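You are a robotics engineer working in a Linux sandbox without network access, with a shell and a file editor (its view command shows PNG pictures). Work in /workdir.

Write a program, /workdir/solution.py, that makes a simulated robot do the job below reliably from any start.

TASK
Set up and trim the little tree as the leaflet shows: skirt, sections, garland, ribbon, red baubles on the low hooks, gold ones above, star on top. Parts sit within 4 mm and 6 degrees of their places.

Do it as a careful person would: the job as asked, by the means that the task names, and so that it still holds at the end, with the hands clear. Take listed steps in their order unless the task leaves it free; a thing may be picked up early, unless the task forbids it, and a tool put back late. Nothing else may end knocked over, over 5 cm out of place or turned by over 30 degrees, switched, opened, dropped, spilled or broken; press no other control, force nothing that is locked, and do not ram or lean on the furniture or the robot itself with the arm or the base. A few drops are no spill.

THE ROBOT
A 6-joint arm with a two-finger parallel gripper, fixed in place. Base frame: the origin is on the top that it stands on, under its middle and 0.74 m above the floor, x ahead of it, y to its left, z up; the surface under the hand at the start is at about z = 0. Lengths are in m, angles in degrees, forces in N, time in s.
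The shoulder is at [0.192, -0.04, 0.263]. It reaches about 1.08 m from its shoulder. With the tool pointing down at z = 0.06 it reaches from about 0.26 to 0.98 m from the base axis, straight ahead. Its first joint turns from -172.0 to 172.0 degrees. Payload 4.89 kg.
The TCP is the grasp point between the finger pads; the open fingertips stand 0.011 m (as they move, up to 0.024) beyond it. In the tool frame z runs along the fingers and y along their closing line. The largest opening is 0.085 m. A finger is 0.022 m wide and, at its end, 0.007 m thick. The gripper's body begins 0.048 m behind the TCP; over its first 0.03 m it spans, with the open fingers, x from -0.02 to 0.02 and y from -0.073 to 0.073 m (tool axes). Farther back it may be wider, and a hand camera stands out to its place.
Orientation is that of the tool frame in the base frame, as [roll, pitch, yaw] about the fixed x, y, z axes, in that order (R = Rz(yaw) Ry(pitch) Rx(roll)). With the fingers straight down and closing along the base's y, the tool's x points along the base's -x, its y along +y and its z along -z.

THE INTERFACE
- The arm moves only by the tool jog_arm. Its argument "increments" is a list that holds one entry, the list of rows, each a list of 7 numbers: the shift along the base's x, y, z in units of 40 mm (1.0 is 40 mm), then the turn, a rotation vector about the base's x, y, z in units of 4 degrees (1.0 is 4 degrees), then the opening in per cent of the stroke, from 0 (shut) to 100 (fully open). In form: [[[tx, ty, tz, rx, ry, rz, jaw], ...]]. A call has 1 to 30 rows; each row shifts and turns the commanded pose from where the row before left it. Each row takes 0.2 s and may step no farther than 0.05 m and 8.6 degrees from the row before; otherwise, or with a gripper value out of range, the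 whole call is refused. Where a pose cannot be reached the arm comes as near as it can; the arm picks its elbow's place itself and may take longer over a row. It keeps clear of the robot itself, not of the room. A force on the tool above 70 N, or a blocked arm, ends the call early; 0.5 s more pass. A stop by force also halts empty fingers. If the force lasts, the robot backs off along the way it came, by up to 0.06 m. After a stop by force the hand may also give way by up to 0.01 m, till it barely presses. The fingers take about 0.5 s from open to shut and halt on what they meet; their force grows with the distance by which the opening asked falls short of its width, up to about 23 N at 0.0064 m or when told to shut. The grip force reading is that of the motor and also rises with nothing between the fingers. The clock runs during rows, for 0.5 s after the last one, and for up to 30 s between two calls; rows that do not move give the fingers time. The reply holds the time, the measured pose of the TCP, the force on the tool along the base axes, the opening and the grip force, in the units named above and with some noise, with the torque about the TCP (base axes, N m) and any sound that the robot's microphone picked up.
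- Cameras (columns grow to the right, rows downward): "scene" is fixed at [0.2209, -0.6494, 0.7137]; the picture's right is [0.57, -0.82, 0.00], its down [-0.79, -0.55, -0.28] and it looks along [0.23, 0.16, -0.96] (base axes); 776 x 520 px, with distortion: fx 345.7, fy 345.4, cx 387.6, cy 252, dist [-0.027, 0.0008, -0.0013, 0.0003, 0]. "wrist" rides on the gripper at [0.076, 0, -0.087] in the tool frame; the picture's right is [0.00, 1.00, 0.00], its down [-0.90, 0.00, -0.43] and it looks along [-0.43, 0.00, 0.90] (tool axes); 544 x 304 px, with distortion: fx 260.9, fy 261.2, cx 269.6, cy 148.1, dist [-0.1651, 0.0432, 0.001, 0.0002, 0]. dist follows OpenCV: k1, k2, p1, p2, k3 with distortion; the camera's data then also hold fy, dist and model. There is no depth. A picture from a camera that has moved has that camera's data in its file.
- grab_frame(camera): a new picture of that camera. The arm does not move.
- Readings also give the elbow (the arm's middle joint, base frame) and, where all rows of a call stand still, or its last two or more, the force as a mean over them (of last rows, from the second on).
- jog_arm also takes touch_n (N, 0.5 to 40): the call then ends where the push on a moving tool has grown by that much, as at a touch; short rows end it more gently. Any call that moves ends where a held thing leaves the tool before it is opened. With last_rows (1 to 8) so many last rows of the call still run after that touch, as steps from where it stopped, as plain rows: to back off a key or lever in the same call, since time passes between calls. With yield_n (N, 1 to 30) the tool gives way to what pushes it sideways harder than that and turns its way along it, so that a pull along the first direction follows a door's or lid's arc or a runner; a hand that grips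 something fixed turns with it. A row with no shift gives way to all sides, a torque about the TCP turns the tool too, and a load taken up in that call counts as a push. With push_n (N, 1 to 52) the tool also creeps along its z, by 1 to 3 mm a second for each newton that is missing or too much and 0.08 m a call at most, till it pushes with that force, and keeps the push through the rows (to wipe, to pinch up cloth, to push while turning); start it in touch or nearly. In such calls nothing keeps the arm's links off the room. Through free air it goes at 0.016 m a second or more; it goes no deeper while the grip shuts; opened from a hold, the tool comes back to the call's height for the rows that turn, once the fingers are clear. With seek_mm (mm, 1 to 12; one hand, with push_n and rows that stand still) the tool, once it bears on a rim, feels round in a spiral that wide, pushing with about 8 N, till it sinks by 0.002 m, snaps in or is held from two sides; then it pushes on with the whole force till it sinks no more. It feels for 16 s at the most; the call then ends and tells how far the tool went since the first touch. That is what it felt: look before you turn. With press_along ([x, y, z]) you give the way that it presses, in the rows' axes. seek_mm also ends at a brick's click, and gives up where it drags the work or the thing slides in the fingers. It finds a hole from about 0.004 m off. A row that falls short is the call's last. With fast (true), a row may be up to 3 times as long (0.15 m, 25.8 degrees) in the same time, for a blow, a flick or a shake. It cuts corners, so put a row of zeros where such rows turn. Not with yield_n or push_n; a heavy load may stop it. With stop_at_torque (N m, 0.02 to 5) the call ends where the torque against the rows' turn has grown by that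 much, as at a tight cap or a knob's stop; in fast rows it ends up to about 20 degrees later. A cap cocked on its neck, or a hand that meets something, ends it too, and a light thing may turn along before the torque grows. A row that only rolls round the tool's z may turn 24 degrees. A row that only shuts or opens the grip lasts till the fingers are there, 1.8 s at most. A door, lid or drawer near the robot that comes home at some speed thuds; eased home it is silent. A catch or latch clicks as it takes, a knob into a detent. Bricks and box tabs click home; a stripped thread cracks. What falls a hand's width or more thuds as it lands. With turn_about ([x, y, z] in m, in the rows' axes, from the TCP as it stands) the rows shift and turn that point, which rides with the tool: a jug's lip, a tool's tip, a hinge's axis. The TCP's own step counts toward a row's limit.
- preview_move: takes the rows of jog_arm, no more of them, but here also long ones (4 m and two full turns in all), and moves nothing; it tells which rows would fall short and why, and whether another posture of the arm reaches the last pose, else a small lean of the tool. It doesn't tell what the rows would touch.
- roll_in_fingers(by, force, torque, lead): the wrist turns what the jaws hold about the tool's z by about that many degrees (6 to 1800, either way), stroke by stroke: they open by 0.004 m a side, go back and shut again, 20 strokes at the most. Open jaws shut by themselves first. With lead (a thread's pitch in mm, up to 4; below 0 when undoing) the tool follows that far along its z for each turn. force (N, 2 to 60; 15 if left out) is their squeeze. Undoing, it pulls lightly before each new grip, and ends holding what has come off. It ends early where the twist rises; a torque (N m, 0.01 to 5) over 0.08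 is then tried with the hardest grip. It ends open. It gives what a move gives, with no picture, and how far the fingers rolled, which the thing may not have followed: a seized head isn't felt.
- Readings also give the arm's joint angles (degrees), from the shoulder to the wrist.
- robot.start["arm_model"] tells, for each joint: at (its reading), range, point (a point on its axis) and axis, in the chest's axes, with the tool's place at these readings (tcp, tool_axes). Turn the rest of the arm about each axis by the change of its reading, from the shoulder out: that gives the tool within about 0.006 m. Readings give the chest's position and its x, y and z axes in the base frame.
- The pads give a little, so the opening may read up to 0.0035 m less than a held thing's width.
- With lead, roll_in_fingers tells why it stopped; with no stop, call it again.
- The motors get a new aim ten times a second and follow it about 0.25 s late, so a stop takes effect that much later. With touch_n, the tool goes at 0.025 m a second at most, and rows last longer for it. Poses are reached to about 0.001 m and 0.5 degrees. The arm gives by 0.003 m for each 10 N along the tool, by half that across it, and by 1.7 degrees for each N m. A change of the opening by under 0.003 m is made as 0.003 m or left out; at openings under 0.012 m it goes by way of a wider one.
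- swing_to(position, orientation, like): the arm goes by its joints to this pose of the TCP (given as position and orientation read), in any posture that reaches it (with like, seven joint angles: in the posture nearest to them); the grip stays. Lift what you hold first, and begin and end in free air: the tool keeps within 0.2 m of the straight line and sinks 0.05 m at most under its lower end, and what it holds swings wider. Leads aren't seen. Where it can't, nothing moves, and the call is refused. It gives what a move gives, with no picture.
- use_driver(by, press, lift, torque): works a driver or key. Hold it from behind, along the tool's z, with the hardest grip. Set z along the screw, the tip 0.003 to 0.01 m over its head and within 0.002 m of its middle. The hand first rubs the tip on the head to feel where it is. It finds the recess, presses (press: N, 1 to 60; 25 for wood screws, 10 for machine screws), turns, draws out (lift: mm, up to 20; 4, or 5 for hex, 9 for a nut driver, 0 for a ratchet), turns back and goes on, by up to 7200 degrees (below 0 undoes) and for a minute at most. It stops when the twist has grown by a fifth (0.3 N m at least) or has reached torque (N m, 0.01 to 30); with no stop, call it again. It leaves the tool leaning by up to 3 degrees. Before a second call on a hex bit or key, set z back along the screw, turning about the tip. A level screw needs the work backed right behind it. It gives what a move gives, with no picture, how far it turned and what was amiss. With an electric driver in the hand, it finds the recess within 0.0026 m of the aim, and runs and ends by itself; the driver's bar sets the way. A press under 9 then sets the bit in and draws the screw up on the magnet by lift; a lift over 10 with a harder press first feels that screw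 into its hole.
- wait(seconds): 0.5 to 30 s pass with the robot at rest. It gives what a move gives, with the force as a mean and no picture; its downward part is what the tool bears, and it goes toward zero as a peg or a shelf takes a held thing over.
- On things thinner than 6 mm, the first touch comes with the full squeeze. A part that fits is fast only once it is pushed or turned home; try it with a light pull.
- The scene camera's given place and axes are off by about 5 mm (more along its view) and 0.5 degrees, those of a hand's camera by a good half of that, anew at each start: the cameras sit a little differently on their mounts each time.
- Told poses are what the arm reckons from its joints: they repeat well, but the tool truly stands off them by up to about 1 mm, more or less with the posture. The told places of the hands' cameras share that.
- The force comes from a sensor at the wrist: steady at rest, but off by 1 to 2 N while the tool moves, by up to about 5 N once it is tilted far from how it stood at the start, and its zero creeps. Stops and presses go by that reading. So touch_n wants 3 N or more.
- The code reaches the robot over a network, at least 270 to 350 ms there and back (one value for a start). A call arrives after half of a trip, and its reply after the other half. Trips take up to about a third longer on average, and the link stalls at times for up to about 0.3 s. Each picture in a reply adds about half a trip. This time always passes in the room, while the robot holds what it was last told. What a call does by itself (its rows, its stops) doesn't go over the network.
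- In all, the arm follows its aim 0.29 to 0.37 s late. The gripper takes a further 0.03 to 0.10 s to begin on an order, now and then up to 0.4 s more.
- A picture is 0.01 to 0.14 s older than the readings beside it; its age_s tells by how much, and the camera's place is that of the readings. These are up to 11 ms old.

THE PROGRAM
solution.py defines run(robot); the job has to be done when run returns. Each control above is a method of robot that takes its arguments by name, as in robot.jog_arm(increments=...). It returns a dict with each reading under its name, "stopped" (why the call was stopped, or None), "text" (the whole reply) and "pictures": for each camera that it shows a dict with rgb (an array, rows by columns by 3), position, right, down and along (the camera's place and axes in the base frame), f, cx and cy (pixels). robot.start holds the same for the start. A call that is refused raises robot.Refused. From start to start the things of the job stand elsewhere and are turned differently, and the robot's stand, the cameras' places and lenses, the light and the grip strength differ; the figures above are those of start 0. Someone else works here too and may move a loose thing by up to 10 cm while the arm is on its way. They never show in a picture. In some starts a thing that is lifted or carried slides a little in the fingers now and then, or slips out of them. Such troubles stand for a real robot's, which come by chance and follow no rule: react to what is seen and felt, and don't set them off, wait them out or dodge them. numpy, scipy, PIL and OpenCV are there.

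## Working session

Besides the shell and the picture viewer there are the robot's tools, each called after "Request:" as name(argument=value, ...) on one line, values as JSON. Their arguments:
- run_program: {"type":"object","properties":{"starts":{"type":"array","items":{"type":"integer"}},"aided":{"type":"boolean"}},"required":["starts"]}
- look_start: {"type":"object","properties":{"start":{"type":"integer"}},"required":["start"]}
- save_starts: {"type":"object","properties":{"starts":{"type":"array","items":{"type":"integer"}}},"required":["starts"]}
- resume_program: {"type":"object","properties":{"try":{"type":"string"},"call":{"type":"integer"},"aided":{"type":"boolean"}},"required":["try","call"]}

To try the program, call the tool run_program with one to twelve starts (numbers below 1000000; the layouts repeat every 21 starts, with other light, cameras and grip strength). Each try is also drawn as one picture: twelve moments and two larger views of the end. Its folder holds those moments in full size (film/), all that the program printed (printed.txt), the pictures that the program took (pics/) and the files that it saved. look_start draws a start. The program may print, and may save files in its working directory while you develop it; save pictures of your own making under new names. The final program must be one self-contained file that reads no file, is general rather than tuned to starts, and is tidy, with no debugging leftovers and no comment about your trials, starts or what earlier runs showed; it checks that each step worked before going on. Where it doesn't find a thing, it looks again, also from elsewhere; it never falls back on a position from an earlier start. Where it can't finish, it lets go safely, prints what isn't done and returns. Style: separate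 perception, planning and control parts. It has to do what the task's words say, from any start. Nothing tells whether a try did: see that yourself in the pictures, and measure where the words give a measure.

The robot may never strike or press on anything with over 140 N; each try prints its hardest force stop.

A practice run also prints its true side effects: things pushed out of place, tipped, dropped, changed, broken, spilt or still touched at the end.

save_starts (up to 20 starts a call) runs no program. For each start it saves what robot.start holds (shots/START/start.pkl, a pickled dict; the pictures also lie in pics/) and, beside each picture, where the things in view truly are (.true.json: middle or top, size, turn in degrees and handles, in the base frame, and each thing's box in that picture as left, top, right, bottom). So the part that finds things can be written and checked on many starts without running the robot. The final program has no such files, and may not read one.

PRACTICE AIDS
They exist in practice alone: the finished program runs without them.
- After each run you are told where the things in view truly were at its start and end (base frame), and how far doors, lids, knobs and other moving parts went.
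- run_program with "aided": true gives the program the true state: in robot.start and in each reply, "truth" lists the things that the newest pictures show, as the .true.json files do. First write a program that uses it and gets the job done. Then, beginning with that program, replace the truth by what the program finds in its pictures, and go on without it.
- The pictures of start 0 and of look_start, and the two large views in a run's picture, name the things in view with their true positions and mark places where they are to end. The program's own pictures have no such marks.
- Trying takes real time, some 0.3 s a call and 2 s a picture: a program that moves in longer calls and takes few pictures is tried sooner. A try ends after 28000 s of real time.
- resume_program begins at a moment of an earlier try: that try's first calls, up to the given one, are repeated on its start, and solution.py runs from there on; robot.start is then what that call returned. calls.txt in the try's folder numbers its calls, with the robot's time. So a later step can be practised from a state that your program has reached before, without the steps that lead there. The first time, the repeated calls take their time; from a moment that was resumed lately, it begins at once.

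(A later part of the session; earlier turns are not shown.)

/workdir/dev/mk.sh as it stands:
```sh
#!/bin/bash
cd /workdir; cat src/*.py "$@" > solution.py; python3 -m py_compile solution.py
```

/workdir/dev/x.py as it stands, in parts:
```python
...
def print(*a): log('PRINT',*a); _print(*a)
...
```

```bash
cd /workdir && cat src/35_grips.py; python3 - <<'E'
import ast,re
s=open('/workdir/solution.py').read(); t=ast.parse(s)
names=set()
for n in ast.walk(t):
    if isinstance(n,(ast.FunctionDef,ast.ClassDef)): names.add(n.name)
for n in t.body:
    if isinstance(n,ast.Assign):
        for x in ast.walk(n.targets[0]):
            if isinstance(x,ast.Name): names.add(x.id)
    if isinstance(n,(ast.Import,ast.ImportFrom)):
        for a in n.names: names.add(a.asname or a.name)
print('unused',[n for n in names if len(re.findall(r'\b'+n+r'\b',s))<2 and not n.startswith('__')])
print('long',[(i+1,len(l)) for i,l in enumerate(s.split('\n')) if len(l)>130], len(s.split('\n')))
E
```

```text
@dataclass(frozen=True, eq=False)
class Grip:
    hand: Frame        # in the frame of the part
    width: float
    opening: float     # before the grip
    release: float     # opening that lets it go
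    cost: float
    sink: float = 0.0  # how far the loosened fingers have to slide down before they can open
    retreat: float = 0.06      # how far the hand then goes straight back

    @property
    def held(self):
        return self.hand.inverse()


def pinch(point, yaw, lean, width, depth=0.0, roll=0.0):
    """The hand with its fingertips this deep past a point."""
    hand = Frame(np.array(point, float), turn(roll * heading(yaw)) @ hand_turns(yaw, lean, 0.0))
    return hand.backed(fingertip(width) - depth)


def dip(lean):
    """How far the corner of a leaning fingertip lies below its middle."""
    return 0.011 * abs(np.sin(np.radians(lean)))


def trunk_grips(kind):
    lowest, width, leans = {"stand": (0.038, 0.019, (0, 15, -15)), "skirt": (0.029, 0.033, (0, 15, -15)),
                            "large": (0.058, 0.019, (0, 15, 25, 35, -20)), "middle": (0.0525, 0.019, (0, 15, 25, -20)),
                            "small": (0.076, 0.010, (0, 20, -20))}[kind]
    for lean, yaw in product(leans, np.arange(0.0, 360, 15)):
        yield Grip(pinch((lowest + dip(lean)) * UP, yaw, lean, width), width, width + 0.024, width + 0.018,
                   0.006 * abs(lean) + 0.1 * (lean < 0))


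def ring_grips(kind):
    """By the wall, with the pads flat on it."""
    for lean, yaw, side in product((0, -15, 15, -25, 25, -35, 35, -45, 45), np.arange(0.0, 360, 15), (1, -1)):
        if kind == "garland":
            point = 0.064 * heading(yaw) + (0.002 + dip(lean)) * UP
            yield Grip(pinch(point, yaw + 90 * side, lean, 0.011), 0.011, 0.03, 0.021, 0.03 * abs(lean))
        else:
            up_wall = UP * np.cos(np.radians(RIBBON_SLOPE)) - heading(yaw) * np.sin(np.radians(RIBBON_SLOPE))
            point = 0.0508 * heading(yaw) + (0.0095 + dip(lean)) * up_wall - 0.00015 * lean * heading(yaw + 90 * side)
            hand = pinch(point, yaw + 90 * side, lean, 0.004, roll=-side * RIBBON_SLOPE)
            yield Grip(hand, 0.004, 0.015, 0.013, 0.006 * abs(lean))


def ball_grip(centre, yaw, lean, roll, cost):
    """By a bauble's ball, near the lower corner of the pads."""
    hand = pinch(centre, yaw, lean, 0.028, 0.004, roll)
    return Grip(hand.shifted(-0.004 * np.sign(lean) * hand.R[:, 0]), 0.028, 0.0345, 0.037, cost, retreat=0.045)


def bauble_grips():
    """With the loop between or beside the fingers. Those in which the camera sees the loop edge on cost most."""
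    for lean, askew, side in product((26, 33, 41, 49, -26, -33, -41, -49, -57, -65), (0, -15, 15, -30, 30, -45, 45), (90, -90)):
        cost = 0.01 * abs(askew) + 0.004 * abs(abs(lean) - 35) + 0.3 * (lean < 0) + 0.4 * (-45 < lean < -30)
        yield ball_grip(BALL_RADIUS * UP, side + askew, lean, 0.0, cost)


def spare_grips(part):
    """Grips for a part that has fallen. Those for a bauble are from above whichever way it lies, clear of its loop."""
    if part.tipped:
        return [Grip(pinch(0.078 * UP, yaw, lean, 0.010, 0.007), 0.010, 0.026, 0.028, 0.05 * abs(lean))
                for lean, yaw in product((50, -50, 60, -60, 70, -70), np.arange(0.0, 360, 10))]
    if part.kind in SECTIONS:
        return grips_for(part.kind)
    if part.kind == "star":
        return [star_front_grip(way * lean, side, askew)
                for lean, way, side, askew in product((68, 80, 94, 108, 122), (1, -1), (90, -90), (0, 12, -12, 24, -24))]
    leans = (0, 13, 20, 26, 33, 41, 49, 57, 65, 72)
    grips = [ball_grip(part.middle, yaw, lean, roll, 0.6 + 0.03 * abs(roll))
             for lean, yaw, roll in product(np.unique([leans, np.negative(leans)]), np.arange(0, 360, 7.5), (0, 8, -8))]
    rooms = part_clearance(part, placed_spheres(hand_spheres(grips[0].width), *stacked([grip.hand for grip in grips])))
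    return [replace(grip, hand=part.frame.inverse() @ grip.hand) for grip, room in zip(grips, rooms) if room > -0.001]


def star_front_grip(lean, side, askew):
    """By the sleeve, under the points."""
    hand = pinch(0.0118 * UP, side + askew, lean, 0.018, 0.003)
    return Grip(hand, 0.018, 0.026, 0.028, 1.5 + 0.04 * abs(askew), sink=0.007, retreat=0.021)


def star_grips():
    """By the sleeve: with a finger on each face of the star, or else from the front, under its points.

    Those in which the camera looks down the star's axis cost more.
    """
    for lean, askew, side in product((15, 30, 45, 55, 65, -15, -30, -45, -55, -65), (0, -12, 12, -20, 20), (0, 180)):
        if abs(askew) < 15 or abs(lean) > 50:
            yield Grip(pinch((0.006 + dip(lean)) * UP, side + askew, lean, 0.018), 0.018, 0.03, 0.026,
                       0.004 * abs(lean - 20) + 0.03 * abs(askew) + 0.3 * (-50 < lean < -20))
    for lean, side, askew in product((-68, 68, -80, 80), (90, -90), (0, 6, -6, 12, -12)):
        yield star_front_grip(lean, side, askew)


@cache
def grips_for(kind):
    if kind in TRINKETS:
        return list(star_grips() if kind == "star" else bauble_grips())
    return list(ring_grips(kind) if kind in RINGS else trunk_grips(kind))


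def threading_shifts(out):
    """Where a bauble passes, from its place on a hook that points out: its loop goes over the tip, inwards, and down."""
    return [along * out + up * UP for along, up in ((0.032, 0.0188), (0.016, 0.0188), (0, 0.0095), (0, 0.0015))]


def hanging_entries(section, k):
    """Ways of a bauble on to a hook, one for each way round."""
    hung = hung_frame(section, k)
    return [[hung.shifted(shift) @ turned(spin(side)) for shift in threading_shifts(-hung.R[:, 1])] for side in (0, 180)]


def stacking_entries(kind, tree):
    """Ways of a part down the tree's axis, one for each turn that it may have there."""
    shape = KINDS[kind]
    if kind in RINGS:
        above, rest = 0.075, 0.007 if kind == "ribbon" else 0.005
    else:
        above, rest = shape.sleeve + (0.035 if kind == "skirt" else 0.012), 0.0
    yaws = np.arange(0, 360, 90 if shape.period >= 90 else 15)
    return [[tree @ upright((shape.seat + z) * UP, yaw) for z in (above, (above + rest) / 2, rest)] for yaw in yaws]


def resting_frames(kind, pockets, places):
    """A part as it rests on these places of the table, and a bauble upright in these pockets."""
    rest = STAR_LYING if kind == "star" else BAUBLE_LYING if kind in BAUBLES else upright(0.001 * UP)
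    frames = [upright(place, yaw) @ rest @ turned(spin(side))
              for place, yaw, side in product(places, range(0, 360, 90), (0, 180))]
    return frames + [upright(pocket, yaw) for pocket, yaw in product(pockets, range(0, 360, 30)) if kind in BAUBLES]


def staging_frames(bauble, places):
    """A bauble, tilted as it is now, on these places of the table with its loop pointing away from the robot."""
    lying = bauble.frame.shifted(BALL_RADIUS * UP - bauble.middle)
    return [upright(place, bearing(place - SHOULDER) - bearing(lying.R[:, 2]) + aside) @ lying
            for place, aside in product(places, (0, 45, -45))]


def pushing_ways(point, direction, run_up, obstacles):
    """Clear ways on which the side of the shut fingers comes down and then pushes along a direction up to a point."""
    for roll, side in product((0, 20, -20, 35, -35, 50, -50), (1, -1)):
        hand = hand_pose(point - 0.011 * direction * [1, 1, 0], bearing(side * direction), 0.0, roll).backed(fingertip(0.0))
        start = hand.shifted(-run_up * direction)
        way = [start.backed(APPROACH), start.backed(APPROACH / 2), start, hand]
        if clearances(way[:-1], 0.0, obstacles).min() > 0.001:
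            yield way


def risk(room):
    """What a clearance costs: nothing when it is ample, without limit when things overlap."""
    return np.where(room < -0.003, np.inf, 2 * np.exp(-np.maximum(room, -0.003) / 0.004) + np.exp(-np.abs(room) / 0.02))


def leaving_poses(part, hand):
    """The way on which the hand takes a part from where it rests."""
    if part.hook is not None:
        return [hand.shifted(shift) for shift in threading_shifts(-heading(part.frame.yaw + 90))[-2::-1]]
    if part.kind in BAUBLES:
        return [hand.raised(0.009), hand.raised(0.009).backed(0.025)]
    return [hand.raised(0.008), hand.raised(0.03 if part.kind == "star" else 0.02)]


def placing_poses(entry, grip):
    """The hand's way in with a part, and its way out again."""
    hands = [frame @ grip.hand for frame in entry]
    return hands + [hands[-1].backed(grip.retreat * k / 3) for k in (1, 2, 3)]


def rooms(groups, gap, obstacles, spots=(), loads=None):
    """The least clearance in each of several equally long groups of hand poses.

    Column 0 is that from the obstacles; one more column follows for each of the parts in spots.
    """
    poses = [pose for group in groups for pose in group]
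    columns = [clearances(poses, gap, obstacles)]
    if spots:
        hand = placed_spheres(hand_spheres(gap), *stacked(poses))
        columns += [part_clearance(spot, hand) for spot in spots]
    least = np.stack(columns, 1).reshape(len(groups), -1, len(columns)).min(1)
    if loads is not None:
        least = np.minimum(least, np.stack([obstacles.clearance(loads)] + [part_clearance(s, loads) for s in spots], 1))
    return least


def taking_rooms(part, grips, obstacles, spots=()):
    """The rooms of the hand and of the lifted part for each grip. A bauble's loop needs room all along its way."""
    hands = [part.frame @ grip.hand for grip in grips]
    groups = [[hand.backed(APPROACH * k / 4) for k in range(5)] + leaving_poses(part, hand) for hand in hands]
    p, R = stacked([group[-1] @ grip.held for group, grip in zip(groups, grips)])
    loads = [placed_spheres(part_spheres(part.kind), p, R)]
    if part.kind in BAUBLES and part.hook is None:
        lifted = leaving_poses(part, part.frame)[0].p
        loop = np.array(part_extras(part.kind))
        loads += [placed_spheres(loop, lifted + share * (p - lifted), R) for share in (0, 0.25, 0.5, 0.75)]
    return rooms(groups, grips[0].opening, obstacles, spots, np.concatenate(loads, 1))


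def placing_costs(entries, grip, obstacles):
    return risk(rooms([placing_poses(entry, grip) for entry in entries], grip.release, obstacles)[:, 0])


def rank_entries(entries, grip, obstacles, hand):
    """Those entries that are clear, the roomiest and the nearest to the hand first."""
    costs = placing_costs(entries, grip, obstacles) + [0.1 * effort(hand, entry[0] @ grip.hand) for entry in entries]
    return [entries[k] for k in np.argsort(costs) if np.isfinite(costs[k])]


def eased_entries(entries, grip, planned, obstacles):
    """Clear entries for a bauble that sits aslant in the hand. Where room is short, it goes on its hook aslant."""
    slant = Rotation.from_matrix(planned.hand.R @ grip.held.R).as_rotvec(degrees=True)
    top, ranked = upright((LOOP_Z + LOOP_RADIUS) * UP), []
    for share, entry in product((0.0, 0.3, 0.6, 1.0), entries):
        entry = [frame @ top @ turned(turn(share * slant)) @ top.inverse() for frame in entry]
        ranked.append((placing_costs([entry], grip, obstacles)[0] + 0.1 * share * np.linalg.norm(slant), entry))
    return [entry for cost, entry in sorted(ranked, key=lambda item: item[0]) if np.isfinite(cost)]


def rank_grips(part, grips, entries, obstacles, count):
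    """The best grips for a part, each after its cost: the hand is clear both where it takes it and where it sets it."""
    costs = risk(taking_rooms(part, grips, obstacles)[:, 0]) + [grip.cost for grip in grips] if grips else []
    ranked = []
    for k in np.argsort(costs):
        if np.isinf(costs[k]) or (len(ranked) >= count and costs[k] > ranked[count - 1][0]):
            break
        cost = costs[k] + placing_costs(entries, grips[k], obstacles).min()
        if np.isfinite(cost):
            ranked = sorted(ranked + [(cost, grips[k])], key=lambda item: item[0])
    return ranked[:count]


EASY_COST, SHIFTING_COST = 3.3, 7.0        # of a grip with room to spare, and of setting a bauble down elsewhere first


def hanging_grips(part, entries, obstacles):
    """The grips with which a bauble is better hung at once than set down elsewhere first."""
    ranked = rank_grips(part, grips_for(part.kind), entries, obstacles, 10)
    if not ranked or ranked[0][0] > EASY_COST:
        ranked += rank_grips(part, spare_grips(part), entries, obstacles, 10)
    return [grip for cost, grip in ranked if cost < SHIFTING_COST]


def resting_entries(part, pockets, places, entries, obstacles):
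    """Ever wider choices of ways to set a part down.

    First come those after which it is easiest to take for one of its entries; the last only bring it into the open.
    """
    grips, frames = grips_for(part.kind), resting_frames(part.kind, pockets, places)
    later = np.array([grip.cost + placing_costs(entries, grip, obstacles).min() for grip in grips])
    grips, later = list(compress(grips, later <= later.min() + 3.0)), later[later <= later.min() + 3.0]
    costs = np.array([np.min(later + risk(taking_rooms(replace(part, frame=frame), grips, obstacles)[:, 0])) for frame in frames])
    choices = [list(compress(frames, costs < costs.min() + slack)) for slack in (1.0, 4.0)]
    if part.kind in BAUBLES:
        choices.append(staging_frames(part, places))
    return [[[frame.raised(0.03), frame.raised(0.002)] for frame in choice] for choice in choices if choice]


def plan_hanging(baubles, section, hooks, obstacles):
    """The choices of bauble and hook to go on with, each after the cost of hanging them all.

    The obstacles leave these baubles out.
    """
    grips = grips_for(baubles[0].kind)
    entries = [hanging_entries(section, k) for k in hooks]
    spots = baubles + [Part("", baubles[0].kind, pair[0][-1]) for pair in entries]
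    taking = [taking_rooms(bauble, grips, obstacles, spots) for bauble in baubles]
    hanging = [rooms([placing_poses(pair[int(grip.hand.R[1, 2] < 0)], grip) for grip in grips], grips[0].release,
                     obstacles, spots, np.array([[(*frame(BALL_RADIUS * UP), BALL_RADIUS) for frame in pair[0]]]))
               for pair in entries]
    own = np.array([grip.cost for grip in grips])
    suits_lying = np.array([abs(hand_angles(grip.hand)[1]) > 40 for grip in grips])

    @cache
    def options(left, free):
        found = []
        for b, h in product(left, free):
            present = [0] + [1 + k for k in left - {b}] + [1 + len(baubles) + k for k in range(len(hooks)) if k not in free]
            placing = own + risk(hanging[h][:, present].min(1))
            at_once = np.min(placing + risk(taking[b][:, present].min(1)))
            by_shifting = SHIFTING_COST + min(placing[suits_lying].min(), placing.min() + 4.0, 50.0)
            later = options(left - {b}, free - {h})
            found.append((min(at_once, by_shifting) + (0.99 * later[0][0] if later else 0), b, h))
        return sorted(found)

    return [(cost, baubles[b], hooks[h]) for cost, b, h in options(frozenset(range(len(baubles))), frozenset(range(len(hooks))))]


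def trimming_cost(tree, trinkets, tray, leaflet):
    """How hard it will be to hang all baubles on the tree if it stands and is turned like this."""
    built = {kind: Part(kind, kind, tree.raised(KINDS[kind].seat)) for kind in ("skirt",) + SECTIONS + RINGS}
    total = 0.0
    for kind, waiting in (("red", ("gold", "star")), ("gold", ("star",))):
        others = list(built.values()) + [part for part in trinkets if part.kind in waiting]
        if kind == "gold":
            others += [Part("", "red", hung_frame(built["large"], k)) for k in range(4)]
        baubles = [part for part in trinkets if part.kind == kind]
        total += plan_hanging(baubles, built[TIER[kind]], range(4), Obstacles(others, tray, leaflet))[0][0]
    return total


def best_tree(place, scene):
    """The cost of trimming a tree on this place if it is turned the best way, and its frame then."""
    trees = [upright(place, yaw) for yaw in np.arange(0, 90, 10.0)]
    costs = [trimming_cost(tree, scene.of_kind(*TRINKETS), scene.tray, scene.leaflet) for tree in trees]
    return min(costs), trees[np.argmin(costs)]


def site_cost(place, scene):
    """How hard it will be to set up and trim the tree on this place, between the tray and the loose parts."""
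    skirt = KINDS["skirt"].radius
    gaps = [box_clearance(scene.tray, TRAY_HALF, np.array([[[*place, skirt]]]))[0]]
    for part in scene.of_kind("middle", "small", *RINGS, *TRINKETS):
        needed = skirt if part.kind in RINGS else skirt + 0.015
        gaps.append(np.linalg.norm((place - part.frame.p)[:2]) - part.shape.radius - needed)
    return np.interp(min(gaps), (-0.05, -0.003, -0.002, 0.02), (400, 40, 4, 0)) + best_tree(place, scene)[0]


FAIR_SITE_COST = 42.0      # of a place that will do for the tree
STAND_MOVES = (0.044, 5.0), (0.09, 25.0)       # how far the stand may be moved to such a place, and what that costs


def better_site(scene):
    """Where to set a stand round which the tree has too little room, as near as will do; None if it is to stay."""
    stand = scene.parts["stand"]
    here, spots = stand.frame.p * [1, 1, 0], np.array([part.frame.p[:2] for part in scene.others(stand)])
    obstacles = Obstacles(scene.others(stand), scene.tray, scene.leaflet)

    def free(place):
        among_kit = np.all((place[:2] > spots.min(0)) & (place[:2] < spots.max(0)))
        return among_kit and obstacles.clearance(load_spheres("stand", upright(place + 0.008 * UP))[None])[0] > 0.007

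    options = [(site_cost(here, scene), None)]
    for distance, moving in STAND_MOVES:
        if all(cost > FAIR_SITE_COST for cost, _ in options):
            places = here + distance * heading(np.arange(0, 360, 30))
            options += [(moving + site_cost(place, scene), place) for place in places if free(place)]
    return min(options, key=lambda option: option[0])[1]
unused ['run']
long [] 2478
```

```bash
cd /workdir && dev/mk.sh && rm -rf /tmp/src_064 && cp -r src /tmp/src_064 && tail -12 solution.py && md5sum solution.py
```

```text
            self.push(wire, direction, radius * np.radians(abs(off)))


def run(robot):
    job = Job(robot)
    try:
        job.build()
    except Failure as trouble:
        print(f"Giving up: {trouble}.")
    job.stand_back()
    undone = [part.name for part in job.scene.parts.values() if not part.fitted]
    print("Not in place: " + ", ".join(undone) + "." if undone else "The tree is set up and trimmed.")
8b351cee56a48ef13d64c86c14bd379c  solution.py
```

Request:
run_program(starts=[3012,3013,3014,3015,3016,3017,3018,3019,3020,3021,3022,3023])

```text
start 3012: the program ran to its end; ended at 1098 s after 479 calls; force stops 0; side effects: none; picture: runs/064_start3012/film.png
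truly, at the start (base frame, m): little tree stand middle [0.292, -0.491, 0.047], turned 113.0 degrees; mini red bauble middle [0.21, -0.36, 0.034], turned 96.0 degrees; mini red bauble middle [0.205, -0.314, 0.034], turned 96.0 degrees; large tree section middle [0.296, -0.923, 0.047], turned 109.0 degrees; mini red bauble middle [0.2, -0.268, 0.034], turned 96.0 degrees; mini red bauble middle [0.196, -0.223, 0.034], turned 96.0 degrees; small tree section middle [0.449, -0.056, 0.05], turned 96.0 degrees; mini gold bauble middle [0.165, -0.365, 0.034], turned 96.0 degrees; mini gold bauble middle [0.16, -0.319, 0.034], turned 96.0 degrees; wired bead garland middle [0.222, -0.662, 0.005], turned 91.0 degrees; mini gold bauble middle [0.155, -0.273, 0.034], turned 96.0 degrees; mini gold bauble middle [0.15, -0.228, 0.034], turned 96.0 degrees; middle tree section middle [0.405, -0.273, 0.044], turned 86.0 degrees; wired ribbon hoop middle [0.187, -0.064, 0.009], turned 93.0 degrees; star topper middle [0.167, -0.175, 0.049], turned 96.0 degrees; little tree skirt middle [0.43, -0.671, 0.022], turned 89.0 degrees
truly, at the end (base frame, m): mini red bauble middle [0.405, -0.449, 0.051], turned 109.0 degrees; mini red bauble middle [0.333, -0.604, 0.051], turned 20.0 degrees; large tree section middle [0.292, -0.491, 0.117], turned 110.0 degrees; mini red bauble middle [0.178, -0.533, 0.051], turned -70.0 degrees; mini red bauble middle [0.251, -0.378, 0.051], turned -160.0 degrees; small tree section middle [0.292, -0.491, 0.262], turned 103.0 degrees; mini gold bauble middle [0.382, -0.458, 0.125], turned -70.0 degrees; mini gold bauble middle [0.325, -0.581, 0.125], turned 20.0 degrees; wired bead garland middle [0.291, -0.491, 0.11], turned 173.0 degrees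; mini gold bauble middle [0.202, -0.524, 0.125], turned -70.0 degrees; mini gold bauble middle [0.259, -0.402, 0.125], turned -160.0 degrees; middle tree section middle [0.292, -0.491, 0.188], turned 110.0 degrees; wired ribbon hoop middle [0.292, -0.491, 0.184], turned 114.0 degrees; star topper middle [0.292, -0.491, 0.333], turned -70.0 degrees; little tree skirt middle [0.291, -0.491, 0.023], turned 93.0 degrees; bauble holder middle [0.177, -0.27, 0.014], turned 96.0 degrees
The tree is set up and trimmed.

start 3013: the program ran to its end; ended at 998 s after 473 calls; force stops 0; side effects: none; picture: runs/064_start3013/film.png
truly, at the start (base frame, m): little tree stand middle [0.292, -0.516, 0.047], turned 94.0 degrees; mini red bauble middle [0.248, -0.354, 0.034], turned 92.0 degrees; mini red bauble middle [0.247, -0.308, 0.034], turned 92.0 degrees; large tree section middle [0.309, -0.918, 0.047], turned 88.0 degrees; mini red bauble middle [0.245, -0.262, 0.034], turned 92.0 degrees; mini red bauble middle [0.244, -0.216, 0.034], turned 92.0 degrees; small tree section middle [0.451, -0.084, 0.05], turned 97.0 degrees; mini gold bauble middle [0.202, -0.355, 0.034], turned 92.0 degrees; mini gold bauble middle [0.201, -0.309, 0.034], turned 92.0 degrees; wired bead garland middle [0.25, -0.672, 0.005], turned 99.0 degrees; mini gold bauble middle [0.199, -0.263, 0.034], turned 92.0 degrees; mini gold bauble middle [0.198, -0.217, 0.034], turned 92.0 degrees; middle tree section middle [0.416, -0.302, 0.044], turned 84.0 degrees; wired ribbon hoop middle [0.296, -0.003, 0.009], turned 98.0 degrees; star topper middle [0.219, -0.166, 0.049], turned 92.0 degrees; little tree skirt middle [0.454, -0.669, 0.022], turned 96.0 degrees
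truly, at the end (base frame, m): mini red bauble middle [0.405, -0.475, 0.051], turned 109.0 degrees; mini red bauble middle [0.332, -0.629, 0.051], turned 20.0 degrees; large tree section middle [0.291, -0.516, 0.117], turned 110.0 degrees; mini red bauble middle [0.178, -0.557, 0.051], turned -71.0 degrees; mini red bauble middle [0.25, -0.403, 0.051], turned -160.0 degrees; small tree section middle [0.292, -0.516, 0.262], turned 103.0 degrees; mini gold bauble middle [0.202, -0.549, 0.125], turned -70.0 degrees; mini gold bauble middle [0.381, -0.483, 0.125], turned 110.0 degrees; wired bead garland middle [0.291, -0.517, 0.11], turned 14.0 degrees; mini gold bauble middle [0.324, -0.606, 0.125], turned 20.0 degrees; mini gold bauble middle [0.259, -0.426, 0.125], turned -160.0 degrees; middle tree section middle [0.291, -0.516, 0.188], turned 110.0 degrees; wired ribbon hoop middle [0.292, -0.517, 0.184], turned 86.0 degrees; star topper middle [0.292, -0.516, 0.333], turned 109.0 degrees; little tree skirt middle [0.293, -0.517, 0.023], turned 89.0 degrees
The tree is set up and trimmed.

start 3014: the program ran to its end; ended at 1033 s after 473 calls; force stops 0; side effects: none; picture: runs/064_start3014/film.png
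truly, at the start (base frame, m): little tree stand middle [0.367, -0.515, 0.047], turned 88.0 degrees; mini red bauble middle [0.245, -0.447, 0.034], turned 94.0 degrees; mini red bauble middle [0.242, -0.401, 0.034], turned 94.0 degrees; large tree section middle [0.306, -0.919, 0.047], turned 74.0 degrees; mini red bauble middle [0.239, -0.355, 0.034], turned 94.0 degrees; mini red bauble middle [0.236, -0.309, 0.034], turned 94.0 degrees; small tree section middle [0.467, -0.044, 0.05], turned 85.0 degrees; mini gold bauble middle [0.199, -0.45, 0.034], turned 94.0 degrees; mini gold bauble middle [0.196, -0.404, 0.034], turned 94.0 degrees; wired bead garland middle [0.197, -0.648, 0.005], turned 93.0 degrees; mini gold bauble middle [0.193, -0.358, 0.034], turned 94.0 degrees; mini gold bauble middle [0.19, -0.313, 0.034], turned 94.0 degrees; middle tree section middle [0.426, -0.292, 0.044], turned 85.0 degrees; wired ribbon hoop middle [0.252, -0.005, 0.009], turned 74.0 degrees; star topper middle [0.209, -0.261, 0.049], turned 94.0 degrees; little tree skirt middle [0.435, -0.675, 0.022], turned 90.0 degrees
truly, at the end (base frame, m): mini red bauble middle [0.247, -0.514, 0.051], turned 90.0 degrees; mini red bauble middle [0.367, -0.394, 0.051], turned 0.0 degrees; large tree section middle [0.367, -0.515, 0.117], turned 90.0 degrees; mini red bauble middle [0.488, -0.515, 0.051], turned 89.0 degrees; mini red bauble middle [0.367, -0.635, 0.051], turned 0.0 degrees; small tree section middle [0.367, -0.514, 0.262], turned 83.0 degrees; mini gold bauble middle [0.366, -0.61, 0.125], turned 180.0 degrees; mini gold bauble middle [0.272, -0.514, 0.125], turned 89.0 degrees; wired bead garland middle [0.366, -0.515, 0.11], turned -115.0 degrees; mini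 gold bauble middle [0.368, -0.419, 0.125], turned 179.0 degrees; mini gold bauble middle [0.462, -0.515, 0.125], turned -92.0 degrees; middle tree section middle [0.367, -0.514, 0.188], turned 90.0 degrees; wired ribbon hoop middle [0.367, -0.515, 0.184], turned 14.0 degrees; star topper middle [0.367, -0.514, 0.333], turned 0.0 degrees; little tree skirt middle [0.367, -0.514, 0.023], turned 89.0 degrees
The tree is set up and trimmed.

start 3015: the program ran to its end; ended at 1120 s after 476 calls; force stops 0; side effects: none; picture: runs/064_start3015/film.png
truly, at the start (base frame, m): little tree stand middle [0.313, -0.509, 0.047], turned 87.0 degrees; large tree section middle [0.317, -0.91, 0.047], turned 84.0 degrees; small tree section middle [0.458, -0.046, 0.05], turned 72.0 degrees; wired bead garland middle [0.214, -0.654, 0.005], turned 93.0 degrees; middle tree section middle [0.381, -0.318, 0.044], turned 89.0 degrees; wired ribbon hoop middle [0.27, -0.029, 0.009], turned 69.0 degrees; star topper middle [0.182, -0.202, 0.049], turned 62.0 degrees; little tree skirt middle [0.437, -0.667, 0.022], turned 89.0 degrees; bauble holder middle [0.137, -0.287, 0.014], turned 62.0 degrees
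truly, at the end (base frame, m): mini red bauble middle [0.193, -0.509, 0.051], turned -92.0 degrees; mini red bauble middle [0.313, -0.388, 0.051], turned 180.0 degrees; large tree section middle [0.313, -0.509, 0.117], turned 90.0 degrees; mini red bauble middle [0.434, -0.509, 0.051], turned 90.0 degrees; small tree section middle [0.313, -0.508, 0.262], turned 70.0 degrees; mini gold bauble middle [0.313, -0.413, 0.125], turned -180.0 degrees; mini gold bauble middle [0.409, -0.508, 0.125], turned 90.0 degrees; wired bead garland middle [0.312, -0.508, 0.11], turned -101.0 degrees; mini gold bauble middle [0.218, -0.509, 0.125], turned -91.0 degrees; middle tree section middle [0.313, -0.509, 0.188], turned 90.0 degrees; wired ribbon hoop middle [0.312, -0.509, 0.184], turned 149.0 degrees; star topper middle [0.313, -0.509, 0.333], turned 0.0 degrees; little tree skirt middle [0.313, -0.509, 0.023], turned 82.0 degrees
The tree is set up and trimmed.

start 3016: the program ran to its end; ended at 1026 s after 470 calls; force stops 0; side effects: none; picture: runs/064_start3016/film.png
truly, at the start (base frame, m): little tree stand middle [0.281, -0.497, 0.047], turned 66.0 degrees; mini red bauble middle [0.195, -0.348, 0.034], turned 72.0 degrees; mini red bauble middle [0.209, -0.304, 0.034], turned 72.0 degrees; large tree section middle [0.37, -0.919, 0.047], turned 87.0 degrees; mini red bauble middle [0.224, -0.26, 0.034], turned 72.0 degrees; mini red bauble middle [0.238, -0.216, 0.034], turned 72.0 degrees; small tree section middle [0.459, -0.058, 0.05], turned 104.0 degrees; mini gold bauble middle [0.152, -0.334, 0.034], turned 72.0 degrees; mini gold bauble middle [0.166, -0.29, 0.034], turned 72.0 degrees; wired bead garland middle [0.23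, -0.681, 0.005], turned 81.0 degrees; mini gold bauble middle [0.18, -0.246, 0.034], turned 72.0 degrees; mini gold bauble middle [0.194, -0.202, 0.034], turned 72.0 degrees; middle tree section middle [0.43, -0.29, 0.044], turned 90.0 degrees; wired ribbon hoop middle [0.202, -0.036, 0.009], turned 65.0 degrees; star topper middle [0.231, -0.162, 0.049], turned 72.0 degrees; little tree skirt middle [0.435, -0.675, 0.022], turned 90.0 degrees
truly, at the end (base frame, m): mini red bauble middle [0.374, -0.419, 0.051], turned 129.0 degrees; mini red bauble middle [0.359, -0.589, 0.051], turned 40.0 degrees; large tree section middle [0.281, -0.496, 0.117], turned 130.0 degrees; mini red bauble middle [0.204, -0.404, 0.051], turned -141.0 degrees; mini red bauble middle [0.188, -0.573, 0.051], turned -47.0 degrees; small tree section middle [0.282, -0.497, 0.262], turned 108.0 degrees; mini gold bauble middle [0.221, -0.422, 0.125], turned -141.0 degrees; mini gold bauble middle [0.342, -0.57, 0.125], turned 39.0 degrees; wired bead garland middle [0.281, -0.495, 0.11], turned 76.0 degrees; mini gold bauble middle [0.208, -0.557, 0.125], turned -50.0 degrees; mini gold bauble middle [0.356, -0.437, 0.125], turned 129.0 degrees; middle tree section middle [0.282, -0.497, 0.188], turned 129.0 degrees; wired ribbon hoop middle [0.281, -0.498, 0.184], turned -176.0 degrees; star topper middle [0.282, -0.497, 0.333], turned 129.0 degrees; little tree skirt middle [0.281, -0.497, 0.023], turned 87.0 degrees
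The tree is set up and trimmed.

start 3017: the program ran to its end; ended at 1301 s after 589 calls; force stops 0; side effects: none; picture: runs/064_start3017/film.png
truly, at the start (base frame, m): little tree stand middle [0.287, -0.516, 0.047], turned 98.0 degrees; mini red bauble middle [0.261, -0.399, 0.034], turned 88.0 degrees; mini red bauble middle [0.262, -0.353, 0.034], turned 88.0 degrees; large tree section middle [0.341, -0.907, 0.047], turned 97.0 degrees; mini red bauble middle [0.264, -0.307, 0.034], turned 88.0 degrees; mini red bauble middle [0.265, -0.261, 0.034], turned 88.0 degrees; small tree section middle [0.46, -0.059, 0.05], turned 82.0 degrees; mini gold bauble middle [0.215, -0.398, 0.034], turned 88.0 degrees; mini gold bauble middle [0.216, -0.352, 0.034], turned 88.0 degrees; wired bead garland middle [0.224, -0.665, 0.005], turned 86.0 degrees; mini gold bauble middle [0.218, -0.306, 0.034], turned 88.0 degrees; mini gold bauble middle [0.219, -0.26, 0.034], turned 88.0 degrees; middle tree section middle [0.425, -0.285, 0.044], turned 90.0 degrees; wired ribbon hoop middle [0.253, -0.069, 0.009], turned 72.0 degrees; star topper middle [0.244, -0.21, 0.049], turned 88.0 degrees; little tree skirt middle [0.453, -0.66, 0.022], turned 91.0 degrees
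truly, at the end (base frame, m): mini red bauble middle [0.408, -0.514, 0.051], turned 89.0 degrees; mini red bauble middle [0.167, -0.517, 0.051], turned 90.0 degrees; large tree section middle [0.287, -0.516, 0.117], turned 91.0 degrees; mini red bauble middle [0.289, -0.636, 0.051], turned 1.0 degrees; mini red bauble middle [0.285, -0.395, 0.051], turned 180.0 degrees; small tree section middle [0.287, -0.515, 0.262], turned 70.0 degrees; mini gold bauble middle [0.288, -0.42, 0.125], turned 6.0 degrees; mini gold bauble middle [0.191, -0.515, 0.125], turned 91.0 degrees; wired bead garland middle [0.287, -0.514, 0.11], turned -34.0 degrees; mini gold bauble middle [0.383, -0.516, 0.125], turned 90.0 degrees; mini gold bauble middle [0.286, -0.611, 0.125], turned 0.0 degrees; middle tree section middle [0.287, -0.516, 0.188], turned 90.0 degrees; wired ribbon hoop middle [0.286, -0.515, 0.184], turned 75.0 degrees; star topper middle [0.287, -0.516, 0.333], turned 1.0 degrees; little tree skirt middle [0.286, -0.516, 0.023], turned 98.0 degrees
Trouble: the red bauble 1 is not in its place.
The tree is set up and trimmed.

start 3018: the program ran to its end; ended at 1072 s after 487 calls; force stops 0; side effects: none; picture: runs/064_start3018/film.png
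truly, at the start (base frame, m): little tree stand middle [0.375, -0.48, 0.047], turned 76.0 degrees; mini red bauble middle [0.197, -0.37, 0.034], turned 80.0 degrees; mini red bauble middle [0.204, -0.325, 0.034], turned 80.0 degrees; large tree section middle [0.301, -0.915, 0.047], turned 104.0 degrees; mini red bauble middle [0.212, -0.28, 0.034], turned 80.0 degrees; mini red bauble middle [0.22, -0.234, 0.034], turned 80.0 degrees; small tree section middle [0.471, -0.056, 0.05], turned 84.0 degrees; mini gold bauble middle [0.151, -0.363, 0.034], turned 80.0 degrees; mini gold bauble middle [0.159, -0.317, 0.034], turned 80.0 degrees; wired bead garland middle [0.204, -0.639, 0.005], turned 74.0 degrees; mini gold bauble middle [0.167, -0.272, 0.034], turned 80.0 degrees; mini gold bauble middle [0.174, -0.227, 0.034], turned 80.0 degrees; middle tree section middle [0.414, -0.275, 0.044], turned 94.0 degrees; wired ribbon hoop middle [0.26, -0.06, 0.009], turned 125.0 degrees; star topper middle [0.205, -0.181, 0.049], turned 80.0 degrees; little tree skirt middle [0.402, -0.654, 0.022], turned 88.0 degrees
truly, at the end (base frame, m): mini red bauble middle [0.493, -0.458, 0.051], turned 101.0 degrees; mini red bauble middle [0.257, -0.503, 0.051], turned -79.0 degrees; large tree section middle [0.375, -0.48, 0.117], turned 101.0 degrees; mini red bauble middle [0.353, -0.362, 0.051], turned -169.0 degrees; small tree section middle [0.375, -0.481, 0.262], turned 79.0 degrees; mini gold bauble middle [0.356, -0.387, 0.125], turned -169.0 degrees; mini gold bauble middle [0.281, -0.499, 0.125], turned -79.0 degrees; wired bead garland middle [0.375, -0.481, 0.11], turned 69.0 degrees; mini gold bauble middle [0.469, -0.462, 0.125], turned 101.0 degrees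; middle tree section middle [0.375, -0.48, 0.188], turned 101.0 degrees; wired ribbon hoop middle [0.375, -0.48, 0.184], turned 119.0 degrees; star topper middle [0.375, -0.481, 0.333], turned 11.0 degrees; little tree skirt middle [0.375, -0.482, 0.023], turned 88.0 degrees
The tree is set up and trimmed.

start 3019: the program ran to its end; ended at 606 s after 249 calls; force stops 0; side effects: none; picture: runs/064_start3019/film.png
truly, at the start (base frame, m): little tree stand middle [0.352, -0.475, 0.047], turned 102.0 degrees; large tree section middle [0.392, -0.902, 0.047], turned 95.0 degrees; mini red bauble middle [0.238, -0.261, 0.034], turned 107.0 degrees; mini red bauble middle [0.225, -0.217, 0.034], turned 107.0 degrees; small tree section middle [0.466, -0.041, 0.05], turned 90.0 degrees; mini gold bauble middle [0.208, -0.318, 0.034], turned 107.0 degrees; wired bead garland middle [0.22, -0.649, 0.005], turned 87.0 degrees; mini gold bauble middle [0.194, -0.274, 0.034], turned 107.0 degrees; mini gold bauble middle [0.181, -0.23, 0.034], turned 107.0 degrees; middle tree section middle [0.425, -0.285, 0.044], turned 90.0 degrees; wired ribbon hoop middle [0.302, -0.043, 0.009], turned 75.0 degrees; star topper middle [0.189, -0.176, 0.049], turned 107.0 degrees; little tree skirt middle [0.416, -0.661, 0.022], turned 79.0 degrees; bauble holder middle [0.216, -0.268, 0.014], turned 107.0 degrees
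truly, at the end (base frame, m): mini red bauble middle [0.265, -0.349, 0.034], turned 107.0 degrees; mini red bauble middle [0.252, -0.305, 0.034], turned 107.0 degrees; large tree section middle [0.352, -0.475, 0.117], turned 120.0 degrees; mini red bauble middle [0.238, -0.261, 0.034], turned 107.0 degrees; mini red bauble middle [0.225, -0.217, 0.034], turned 107.0 degrees; small tree section middle [0.466, -0.041, 0.05], turned 90.0 degrees; mini gold bauble middle [0.221, -0.362, 0.034], turned 107.0 degrees; mini gold bauble middle [0.208, -0.318, 0.034], turned 107.0 degrees; wired bead garland middle [0.35, -0.474, 0.11], turned -3.0 degrees; mini gold bauble middle [0.194, -0.274, 0.034], turned 107.0 degrees; mini gold bauble middle [0.181, -0.23, 0.034], turned 107.0 degrees; middle tree section middle [0.352, -0.475, 0.188], turned 122.0 degrees; wired ribbon hoop middle [0.302, -0.043, 0.009], turned 75.0 degrees; star topper middle [0.189, -0.176, 0.049], turned 107.0 degrees; little tree skirt middle [0.351, -0.474, 0.023], turned 84.0 degrees
Trouble: the middle section slipped out of the fingers.
Trouble: there is no way to grip the middle section.
Trouble: there is no way to grip the middle section.
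Trouble: there is no way to grip the middle section.
Trouble: there is no way to grip the middle section.
Giving up: the same step keeps failing.
Not in place: middle section, small section, ribbon, red bauble 1, red bauble 2, red bauble 3, red bauble 4, gold bauble 1, gold bauble 2, gold bauble 3, gold bauble 4, star.

start 3020: the program ran to its end; ended at 991 s after 455 calls; force stops 0; side effects: none; picture: runs/064_start3020/film.png
truly, at the start (base frame, m): little tree stand middle [0.375, -0.513, 0.047], turned 95.0 degrees; mini red bauble middle [0.256, -0.428, 0.034], turned 98.0 degrees; mini red bauble middle [0.249, -0.382, 0.034], turned 98.0 degrees; large tree section middle [0.32, -0.886, 0.047], turned 85.0 degrees; mini red bauble middle [0.243, -0.337, 0.034], turned 98.0 degrees; mini red bauble middle [0.237, -0.291, 0.034], turned 98.0 degrees; small tree section middle [0.473, -0.091, 0.05], turned 84.0 degrees; mini gold bauble middle [0.21, -0.434, 0.034], turned 98.0 degrees; mini gold bauble middle [0.204, -0.389, 0.034], turned 98.0 degrees; wired bead garland middle [0.225, -0.576, 0.005], turned 94.0 degrees; mini gold bauble middle [0.198, -0.343, 0.034], turned 98.0 degrees; mini gold bauble middle [0.191, -0.297, 0.034], turned 98.0 degrees; middle tree section middle [0.426, -0.321, 0.044], turned 93.0 degrees; wired ribbon hoop middle [0.203, -0.137, 0.009], turned 93.0 degrees; star topper middle [0.207, -0.245, 0.049], turned 98.0 degrees; little tree skirt middle [0.435, -0.675, 0.022], turned 90.0 degrees
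truly, at the end (base frame, m): mini red bauble middle [0.297, -0.422, 0.051], turned 40.0 degrees; mini red bauble middle [0.284, -0.592, 0.051], turned 130.0 degrees; large tree section middle [0.375, -0.513, 0.117], turned 130.0 degrees; mini red bauble middle [0.468, -0.435, 0.051], turned 131.0 degrees; mini red bauble middle [0.453, -0.606, 0.051], turned 41.0 degrees; small tree section middle [0.376, -0.513, 0.262], turned 79.0 degrees; mini gold bauble middle [0.313, -0.441, 0.125], turned 41.0 degrees; mini gold bauble middle [0.448, -0.452, 0.125], turned 130.0 degrees; wired bead garland middle [0.375, -0.513, 0.11], turned -89.0 degrees; mini gold bauble middle [0.437, -0.586, 0.125], turned 41.0 degrees; mini gold bauble middle [0.303, -0.575, 0.125], turned -49.0 degrees; middle tree section middle [0.375, -0.514, 0.188], turned 131.0 degrees; wired ribbon hoop middle [0.374, -0.514, 0.184], turned -91.0 degrees; star topper middle [0.376, -0.514, 0.333], turned -140.0 degrees; little tree skirt middle [0.375, -0.515, 0.023], turned 85.0 degrees
The tree is set up and trimmed.

start 3021: the program ran to its end; ended at 1056 s after 490 calls; force stops 0; side effects: none; picture: runs/064_start3021/film.png
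truly, at the start (base frame, m): little tree stand middle [0.337, -0.492, 0.047], turned 70.0 degrees; mini red bauble middle [0.184, -0.417, 0.034], turned 111.0 degrees; mini red bauble middle [0.167, -0.374, 0.034], turned 111.0 degrees; large tree section middle [0.31, -0.912, 0.047], turned 72.0 degrees; mini red bauble middle [0.151, -0.331, 0.034], turned 111.0 degrees; mini red bauble middle [0.134, -0.288, 0.034], turned 111.0 degrees; small tree section middle [0.467, -0.032, 0.05], turned 88.0 degrees; mini gold bauble middle [0.141, -0.434, 0.034], turned 111.0 degrees; mini gold bauble middle [0.124, -0.391, 0.034], turned 111.0 degrees; wired bead garland middle [0.2, -0.651, 0.005], turned 92.0 degrees; mini gold bauble middle [0.108, -0.348, 0.034], turned 111.0 degrees; mini gold bauble middle [0.091, -0.305, 0.034], turned 111.0 degrees; middle tree section middle [0.376, -0.275, 0.044], turned 95.0 degrees; wired ribbon hoop middle [0.291, -0.001, 0.009], turned 98.0 degrees; star topper middle [0.094, -0.25, 0.049], turned 111.0 degrees; little tree skirt middle [0.413, -0.66, 0.022], turned 91.0 degrees
truly, at the end (base frame, m): mini red bauble middle [0.337, -0.613, 0.051], turned 179.0 degrees; mini red bauble middle [0.217, -0.492, 0.051], turned -90.0 degrees; large tree section middle [0.338, -0.492, 0.117], turned 90.0 degrees; mini red bauble middle [0.338, -0.371, 0.051], turned 179.0 degrees; mini red bauble middle [0.458, -0.493, 0.051], turned 91.0 degrees; small tree section middle [0.337, -0.491, 0.262], turned 83.0 degrees; mini gold bauble middle [0.434, -0.491, 0.125], turned 90.0 degrees; mini gold bauble middle [0.243, -0.492, 0.125], turned -90.0 degrees; wired bead garland middle [0.338, -0.492, 0.11], turned -147.0 degrees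; mini gold bauble middle [0.337, -0.396, 0.125], turned -180.0 degrees; mini gold bauble middle [0.338, -0.587, 0.125], turned 1.0 degrees; middle tree section middle [0.338, -0.491, 0.188], turned 90.0 degrees; wired ribbon hoop middle [0.336, -0.491, 0.184], turned -84.0 degrees; star topper middle [0.337, -0.492, 0.333], turned 180.0 degrees; little tree skirt middle [0.338, -0.493, 0.023], turned 86.0 degrees
The tree is set up and trimmed.

start 3022: the program ran to its end; ended at 1423 s after 617 calls; force stops 0; side effects: none; picture: runs/064_start3022/film.png
truly, at the start (base frame, m): little tree stand middle [0.312, -0.466, 0.047], turned 89.0 degrees; mini red bauble middle [0.218, -0.376, 0.034], turned 92.0 degrees; mini red bauble middle [0.216, -0.33, 0.034], turned 92.0 degrees; large tree section middle [0.353, -0.92, 0.047], turned 110.0 degrees; mini red bauble middle [0.215, -0.284, 0.034], turned 92.0 degrees; mini red bauble middle [0.213, -0.238, 0.034], turned 92.0 degrees; small tree section middle [0.468, -0.058, 0.05], turned 104.0 degrees; mini gold bauble middle [0.172, -0.377, 0.034], turned 92.0 degrees; mini gold bauble middle [0.17, -0.331, 0.034], turned 92.0 degrees; wired bead garland middle [0.213, -0.661, 0.005], turned 92.0 degrees; mini gold bauble middle [0.169, -0.285, 0.034], turned 92.0 degrees; mini gold bauble middle [0.167, -0.239, 0.034], turned 92.0 degrees; middle tree section middle [0.436, -0.28, 0.044], turned 91.0 degrees; wired ribbon hoop middle [0.285, -0.048, 0.009], turned 109.0 degrees; star topper middle [0.189, -0.188, 0.049], turned 92.0 degrees; little tree skirt middle [0.39, -0.66, 0.022], turned 86.0 degrees
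truly, at the end (base frame, m): little tree stand middle [0.312, -0.467, 0.047], turned 89.0 degrees; mini red bauble middle [0.272, -0.353, 0.051], turned -160.0 degrees; mini red bauble middle [0.425, -0.426, 0.051], turned 110.0 degrees; large tree section middle [0.312, -0.467, 0.117], turned 110.0 degrees; mini red bauble middle [0.199, -0.508, 0.051], turned -71.0 degrees; small tree section middle [0.312, -0.466, 0.262], turned 103.0 degrees; mini gold bauble middle [0.279, -0.377, 0.125], turned -160.0 degrees; wired bead garland middle [0.312, -0.466, 0.109], turned -39.0 degrees; mini gold bauble middle [0.402, -0.433, 0.125], turned 110.0 degrees; mini gold bauble middle [0.223, -0.499, 0.125], turned -71.0 degrees; middle tree section middle [0.312, -0.466, 0.188], turned 110.0 degrees; wired ribbon hoop middle [0.312, -0.467, 0.184], turned -160.0 degrees; star topper middle [0.312, -0.466, 0.333], turned -72.0 degrees; little tree skirt middle [0.312, -0.466, 0.023], turned 91.0 degrees
Trouble: the gold bauble 4 slipped out of the fingers.
Trouble: the fingers missed the gold bauble 4.
Trouble: the fingers missed the gold bauble 4.
The tree is set up and trimmed.

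start 3023: the program ran to its end; ended at 1308 s after 595 calls; force stops 0; side effects: none; picture: runs/064_start3023/film.png
truly, at the start (base frame, m): mini red bauble middle [0.191, -0.35, 0.034], turned 75.0 degrees; mini red bauble middle [0.202, -0.306, 0.034], turned 75.0 degrees; large tree section middle [0.374, -0.911, 0.047], turned 95.0 degrees; mini red bauble middle [0.214, -0.261, 0.034], turned 75.0 degrees; mini red bauble middle [0.226, -0.217, 0.034], turned 75.0 degrees; small tree section middle [0.469, -0.061, 0.05], turned 91.0 degrees; mini gold bauble middle [0.146, -0.339, 0.034], turned 75.0 degrees; mini gold bauble middle [0.158, -0.294, 0.034], turned 75.0 degrees; wired bead garland middle [0.204, -0.664, 0.005], turned 88.0 degrees; mini gold bauble middle [0.17, -0.25, 0.034], turned 75.0 degrees; mini gold bauble middle [0.181, -0.205, 0.034], turned 75.0 degrees; middle tree section middle [0.425, -0.272, 0.044], turned 89.0 degrees; wired ribbon hoop middle [0.253, 0.001, 0.009], turned 81.0 degrees; star topper middle [0.216, -0.162, 0.049], turned 75.0 degrees; little tree skirt middle [0.435, -0.675, 0.022], turned 90.0 degrees; bauble holder middle [0.192, -0.255, 0.014], turned 75.0 degrees
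truly, at the end (base frame, m): mini red bauble middle [0.178, -0.535, 0.051], turned -80.0 degrees; large tree section middle [0.297, -0.515, 0.117], turned 100.0 degrees; mini red bauble middle [0.415, -0.494, 0.051], turned 100.0 degrees; mini red bauble middle [0.276, -0.396, 0.051], turned -171.0 degrees; small tree section middle [0.296, -0.514, 0.262], turned 108.0 degrees; mini gold bauble middle [0.203, -0.53, 0.125], turned -81.0 degrees; wired bead garland middle [0.296, -0.514, 0.11], turned -157.0 degrees; mini gold bauble middle [0.391, -0.498, 0.125], turned 99.0 degrees; mini gold bauble middle [0.281, -0.42, 0.125], turned -171.0 degrees; middle tree section middle [0.297, -0.514, 0.188], turned 99.0 degrees; wired ribbon hoop middle [0.297, -0.515, 0.184], turned 144.0 degrees; star topper middle [0.297, -0.514, 0.333], turned 100.0 degrees; little tree skirt middle [0.298, -0.514, 0.023], turned 96.0 degrees
Trouble: the garland slipped out of the fingers.
Trouble: the garland slipped out of the fingers.
The tree is set up and trimmed.
```

View /workdir/runs/064_start3019/film.png

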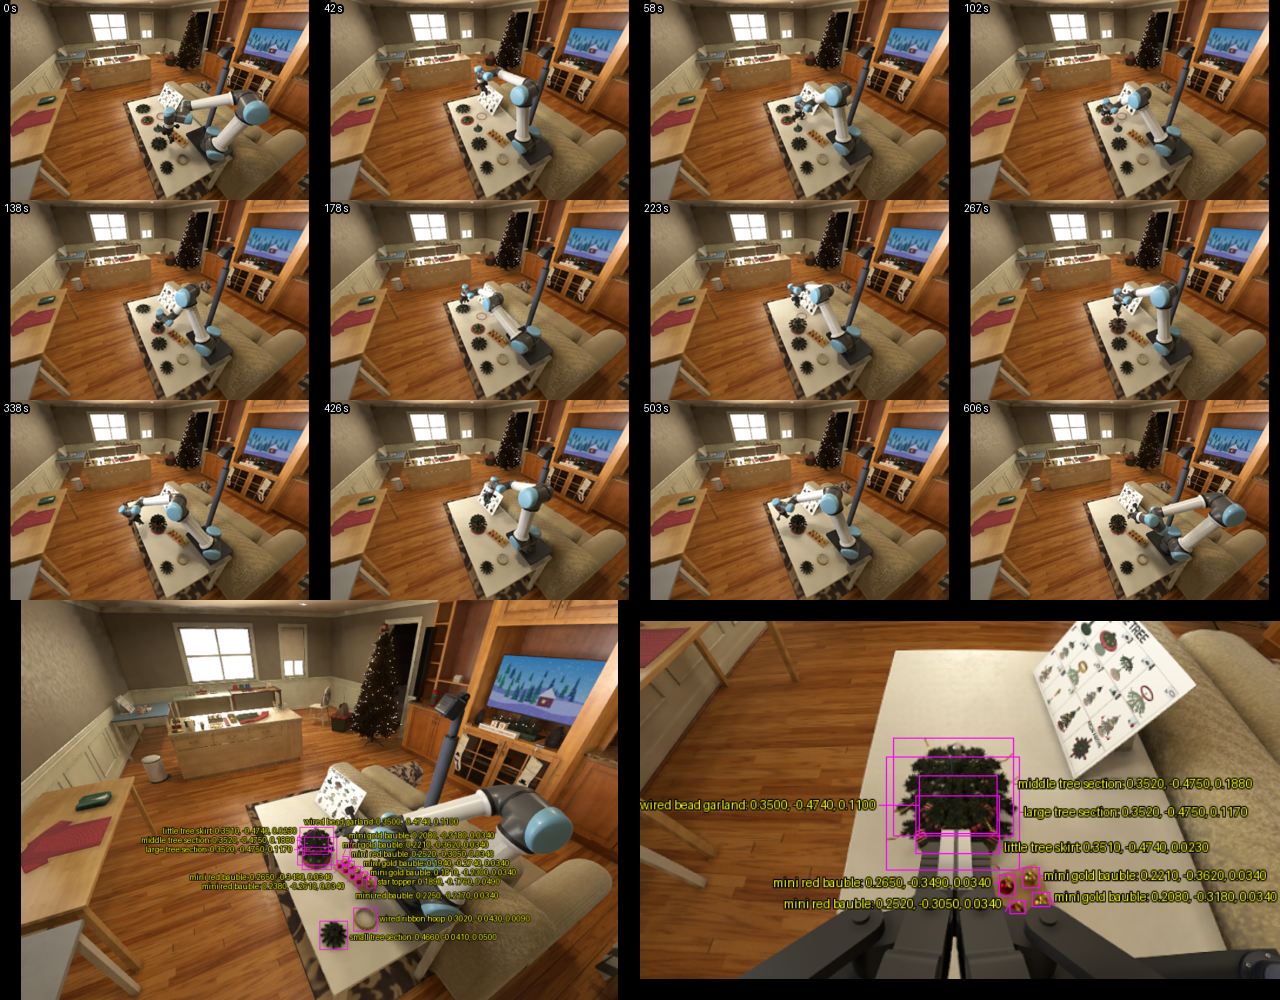

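```bash
cd /workdir && ls runs/064_start3019 runs/064_start3019/pics | head -30; sed -n '175,215p' runs/064_start3019/calls.txt | cut -c1-200
```

```text
runs/064_start3019:
calls.txt
film
film.png
pics
printed.txt
solution.py

runs/064_start3019/pics:
000_scene.json
000_scene.png
000_wrist.json
000_wrist.png
005_wrist.json
005_wrist.png
008_wrist.json
008_wrist.png
012_wrist.json
012_wrist.png
018_wrist.json
018_wrist.png
021_wrist.json
021_wrist.png
025_wrist.json
025_wrist.png
029_wrist.json
029_wrist.png
033_wrist.json
033_wrist.png
037_wrist.json
175 426.1 s jog_arm
176 426.4 s grab_frame
177 426.9 s preview_move
178 430.3 s jog_arm
179 430.6 s grab_frame
180 431.1 s preview_move
181 435.9 s jog_arm
182 436.2 s grab_frame
183 443.5 s preview_move
184 445.5 s jog_arm
185 445.8 s grab_frame
186 446.3 s preview_move
187 453.3 s jog_arm
188 456.9 s jog_arm
189 457.2 s grab_frame
190 457.7 s preview_move
191 464.7 s jog_arm
192 467.0 s jog_arm
193 467.3 s grab_frame
194 471.4 s preview_move
195 473.4 s jog_arm
196 473.7 s grab_frame
197 474.2 s preview_move
198 477.6 s jog_arm
199 477.9 s grab_frame
200 478.4 s preview_move
201 483.5 s jog_arm
202 483.7 s grab_frame
203 492.9 s preview_move
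204 495.5 s jog_arm
205 495.9 s preview_move
206 502.9 s jog_arm
207 505.1 s jog_arm
208 506.4 s wait
209 506.7 s grab_frame
210 507.3 s preview_move
211 514.3 s jog_arm
212 515.5 s jog_arm
213 515.8 s grab_frame
214 517.0 s preview_move
215 519.5 s jog_arm
```

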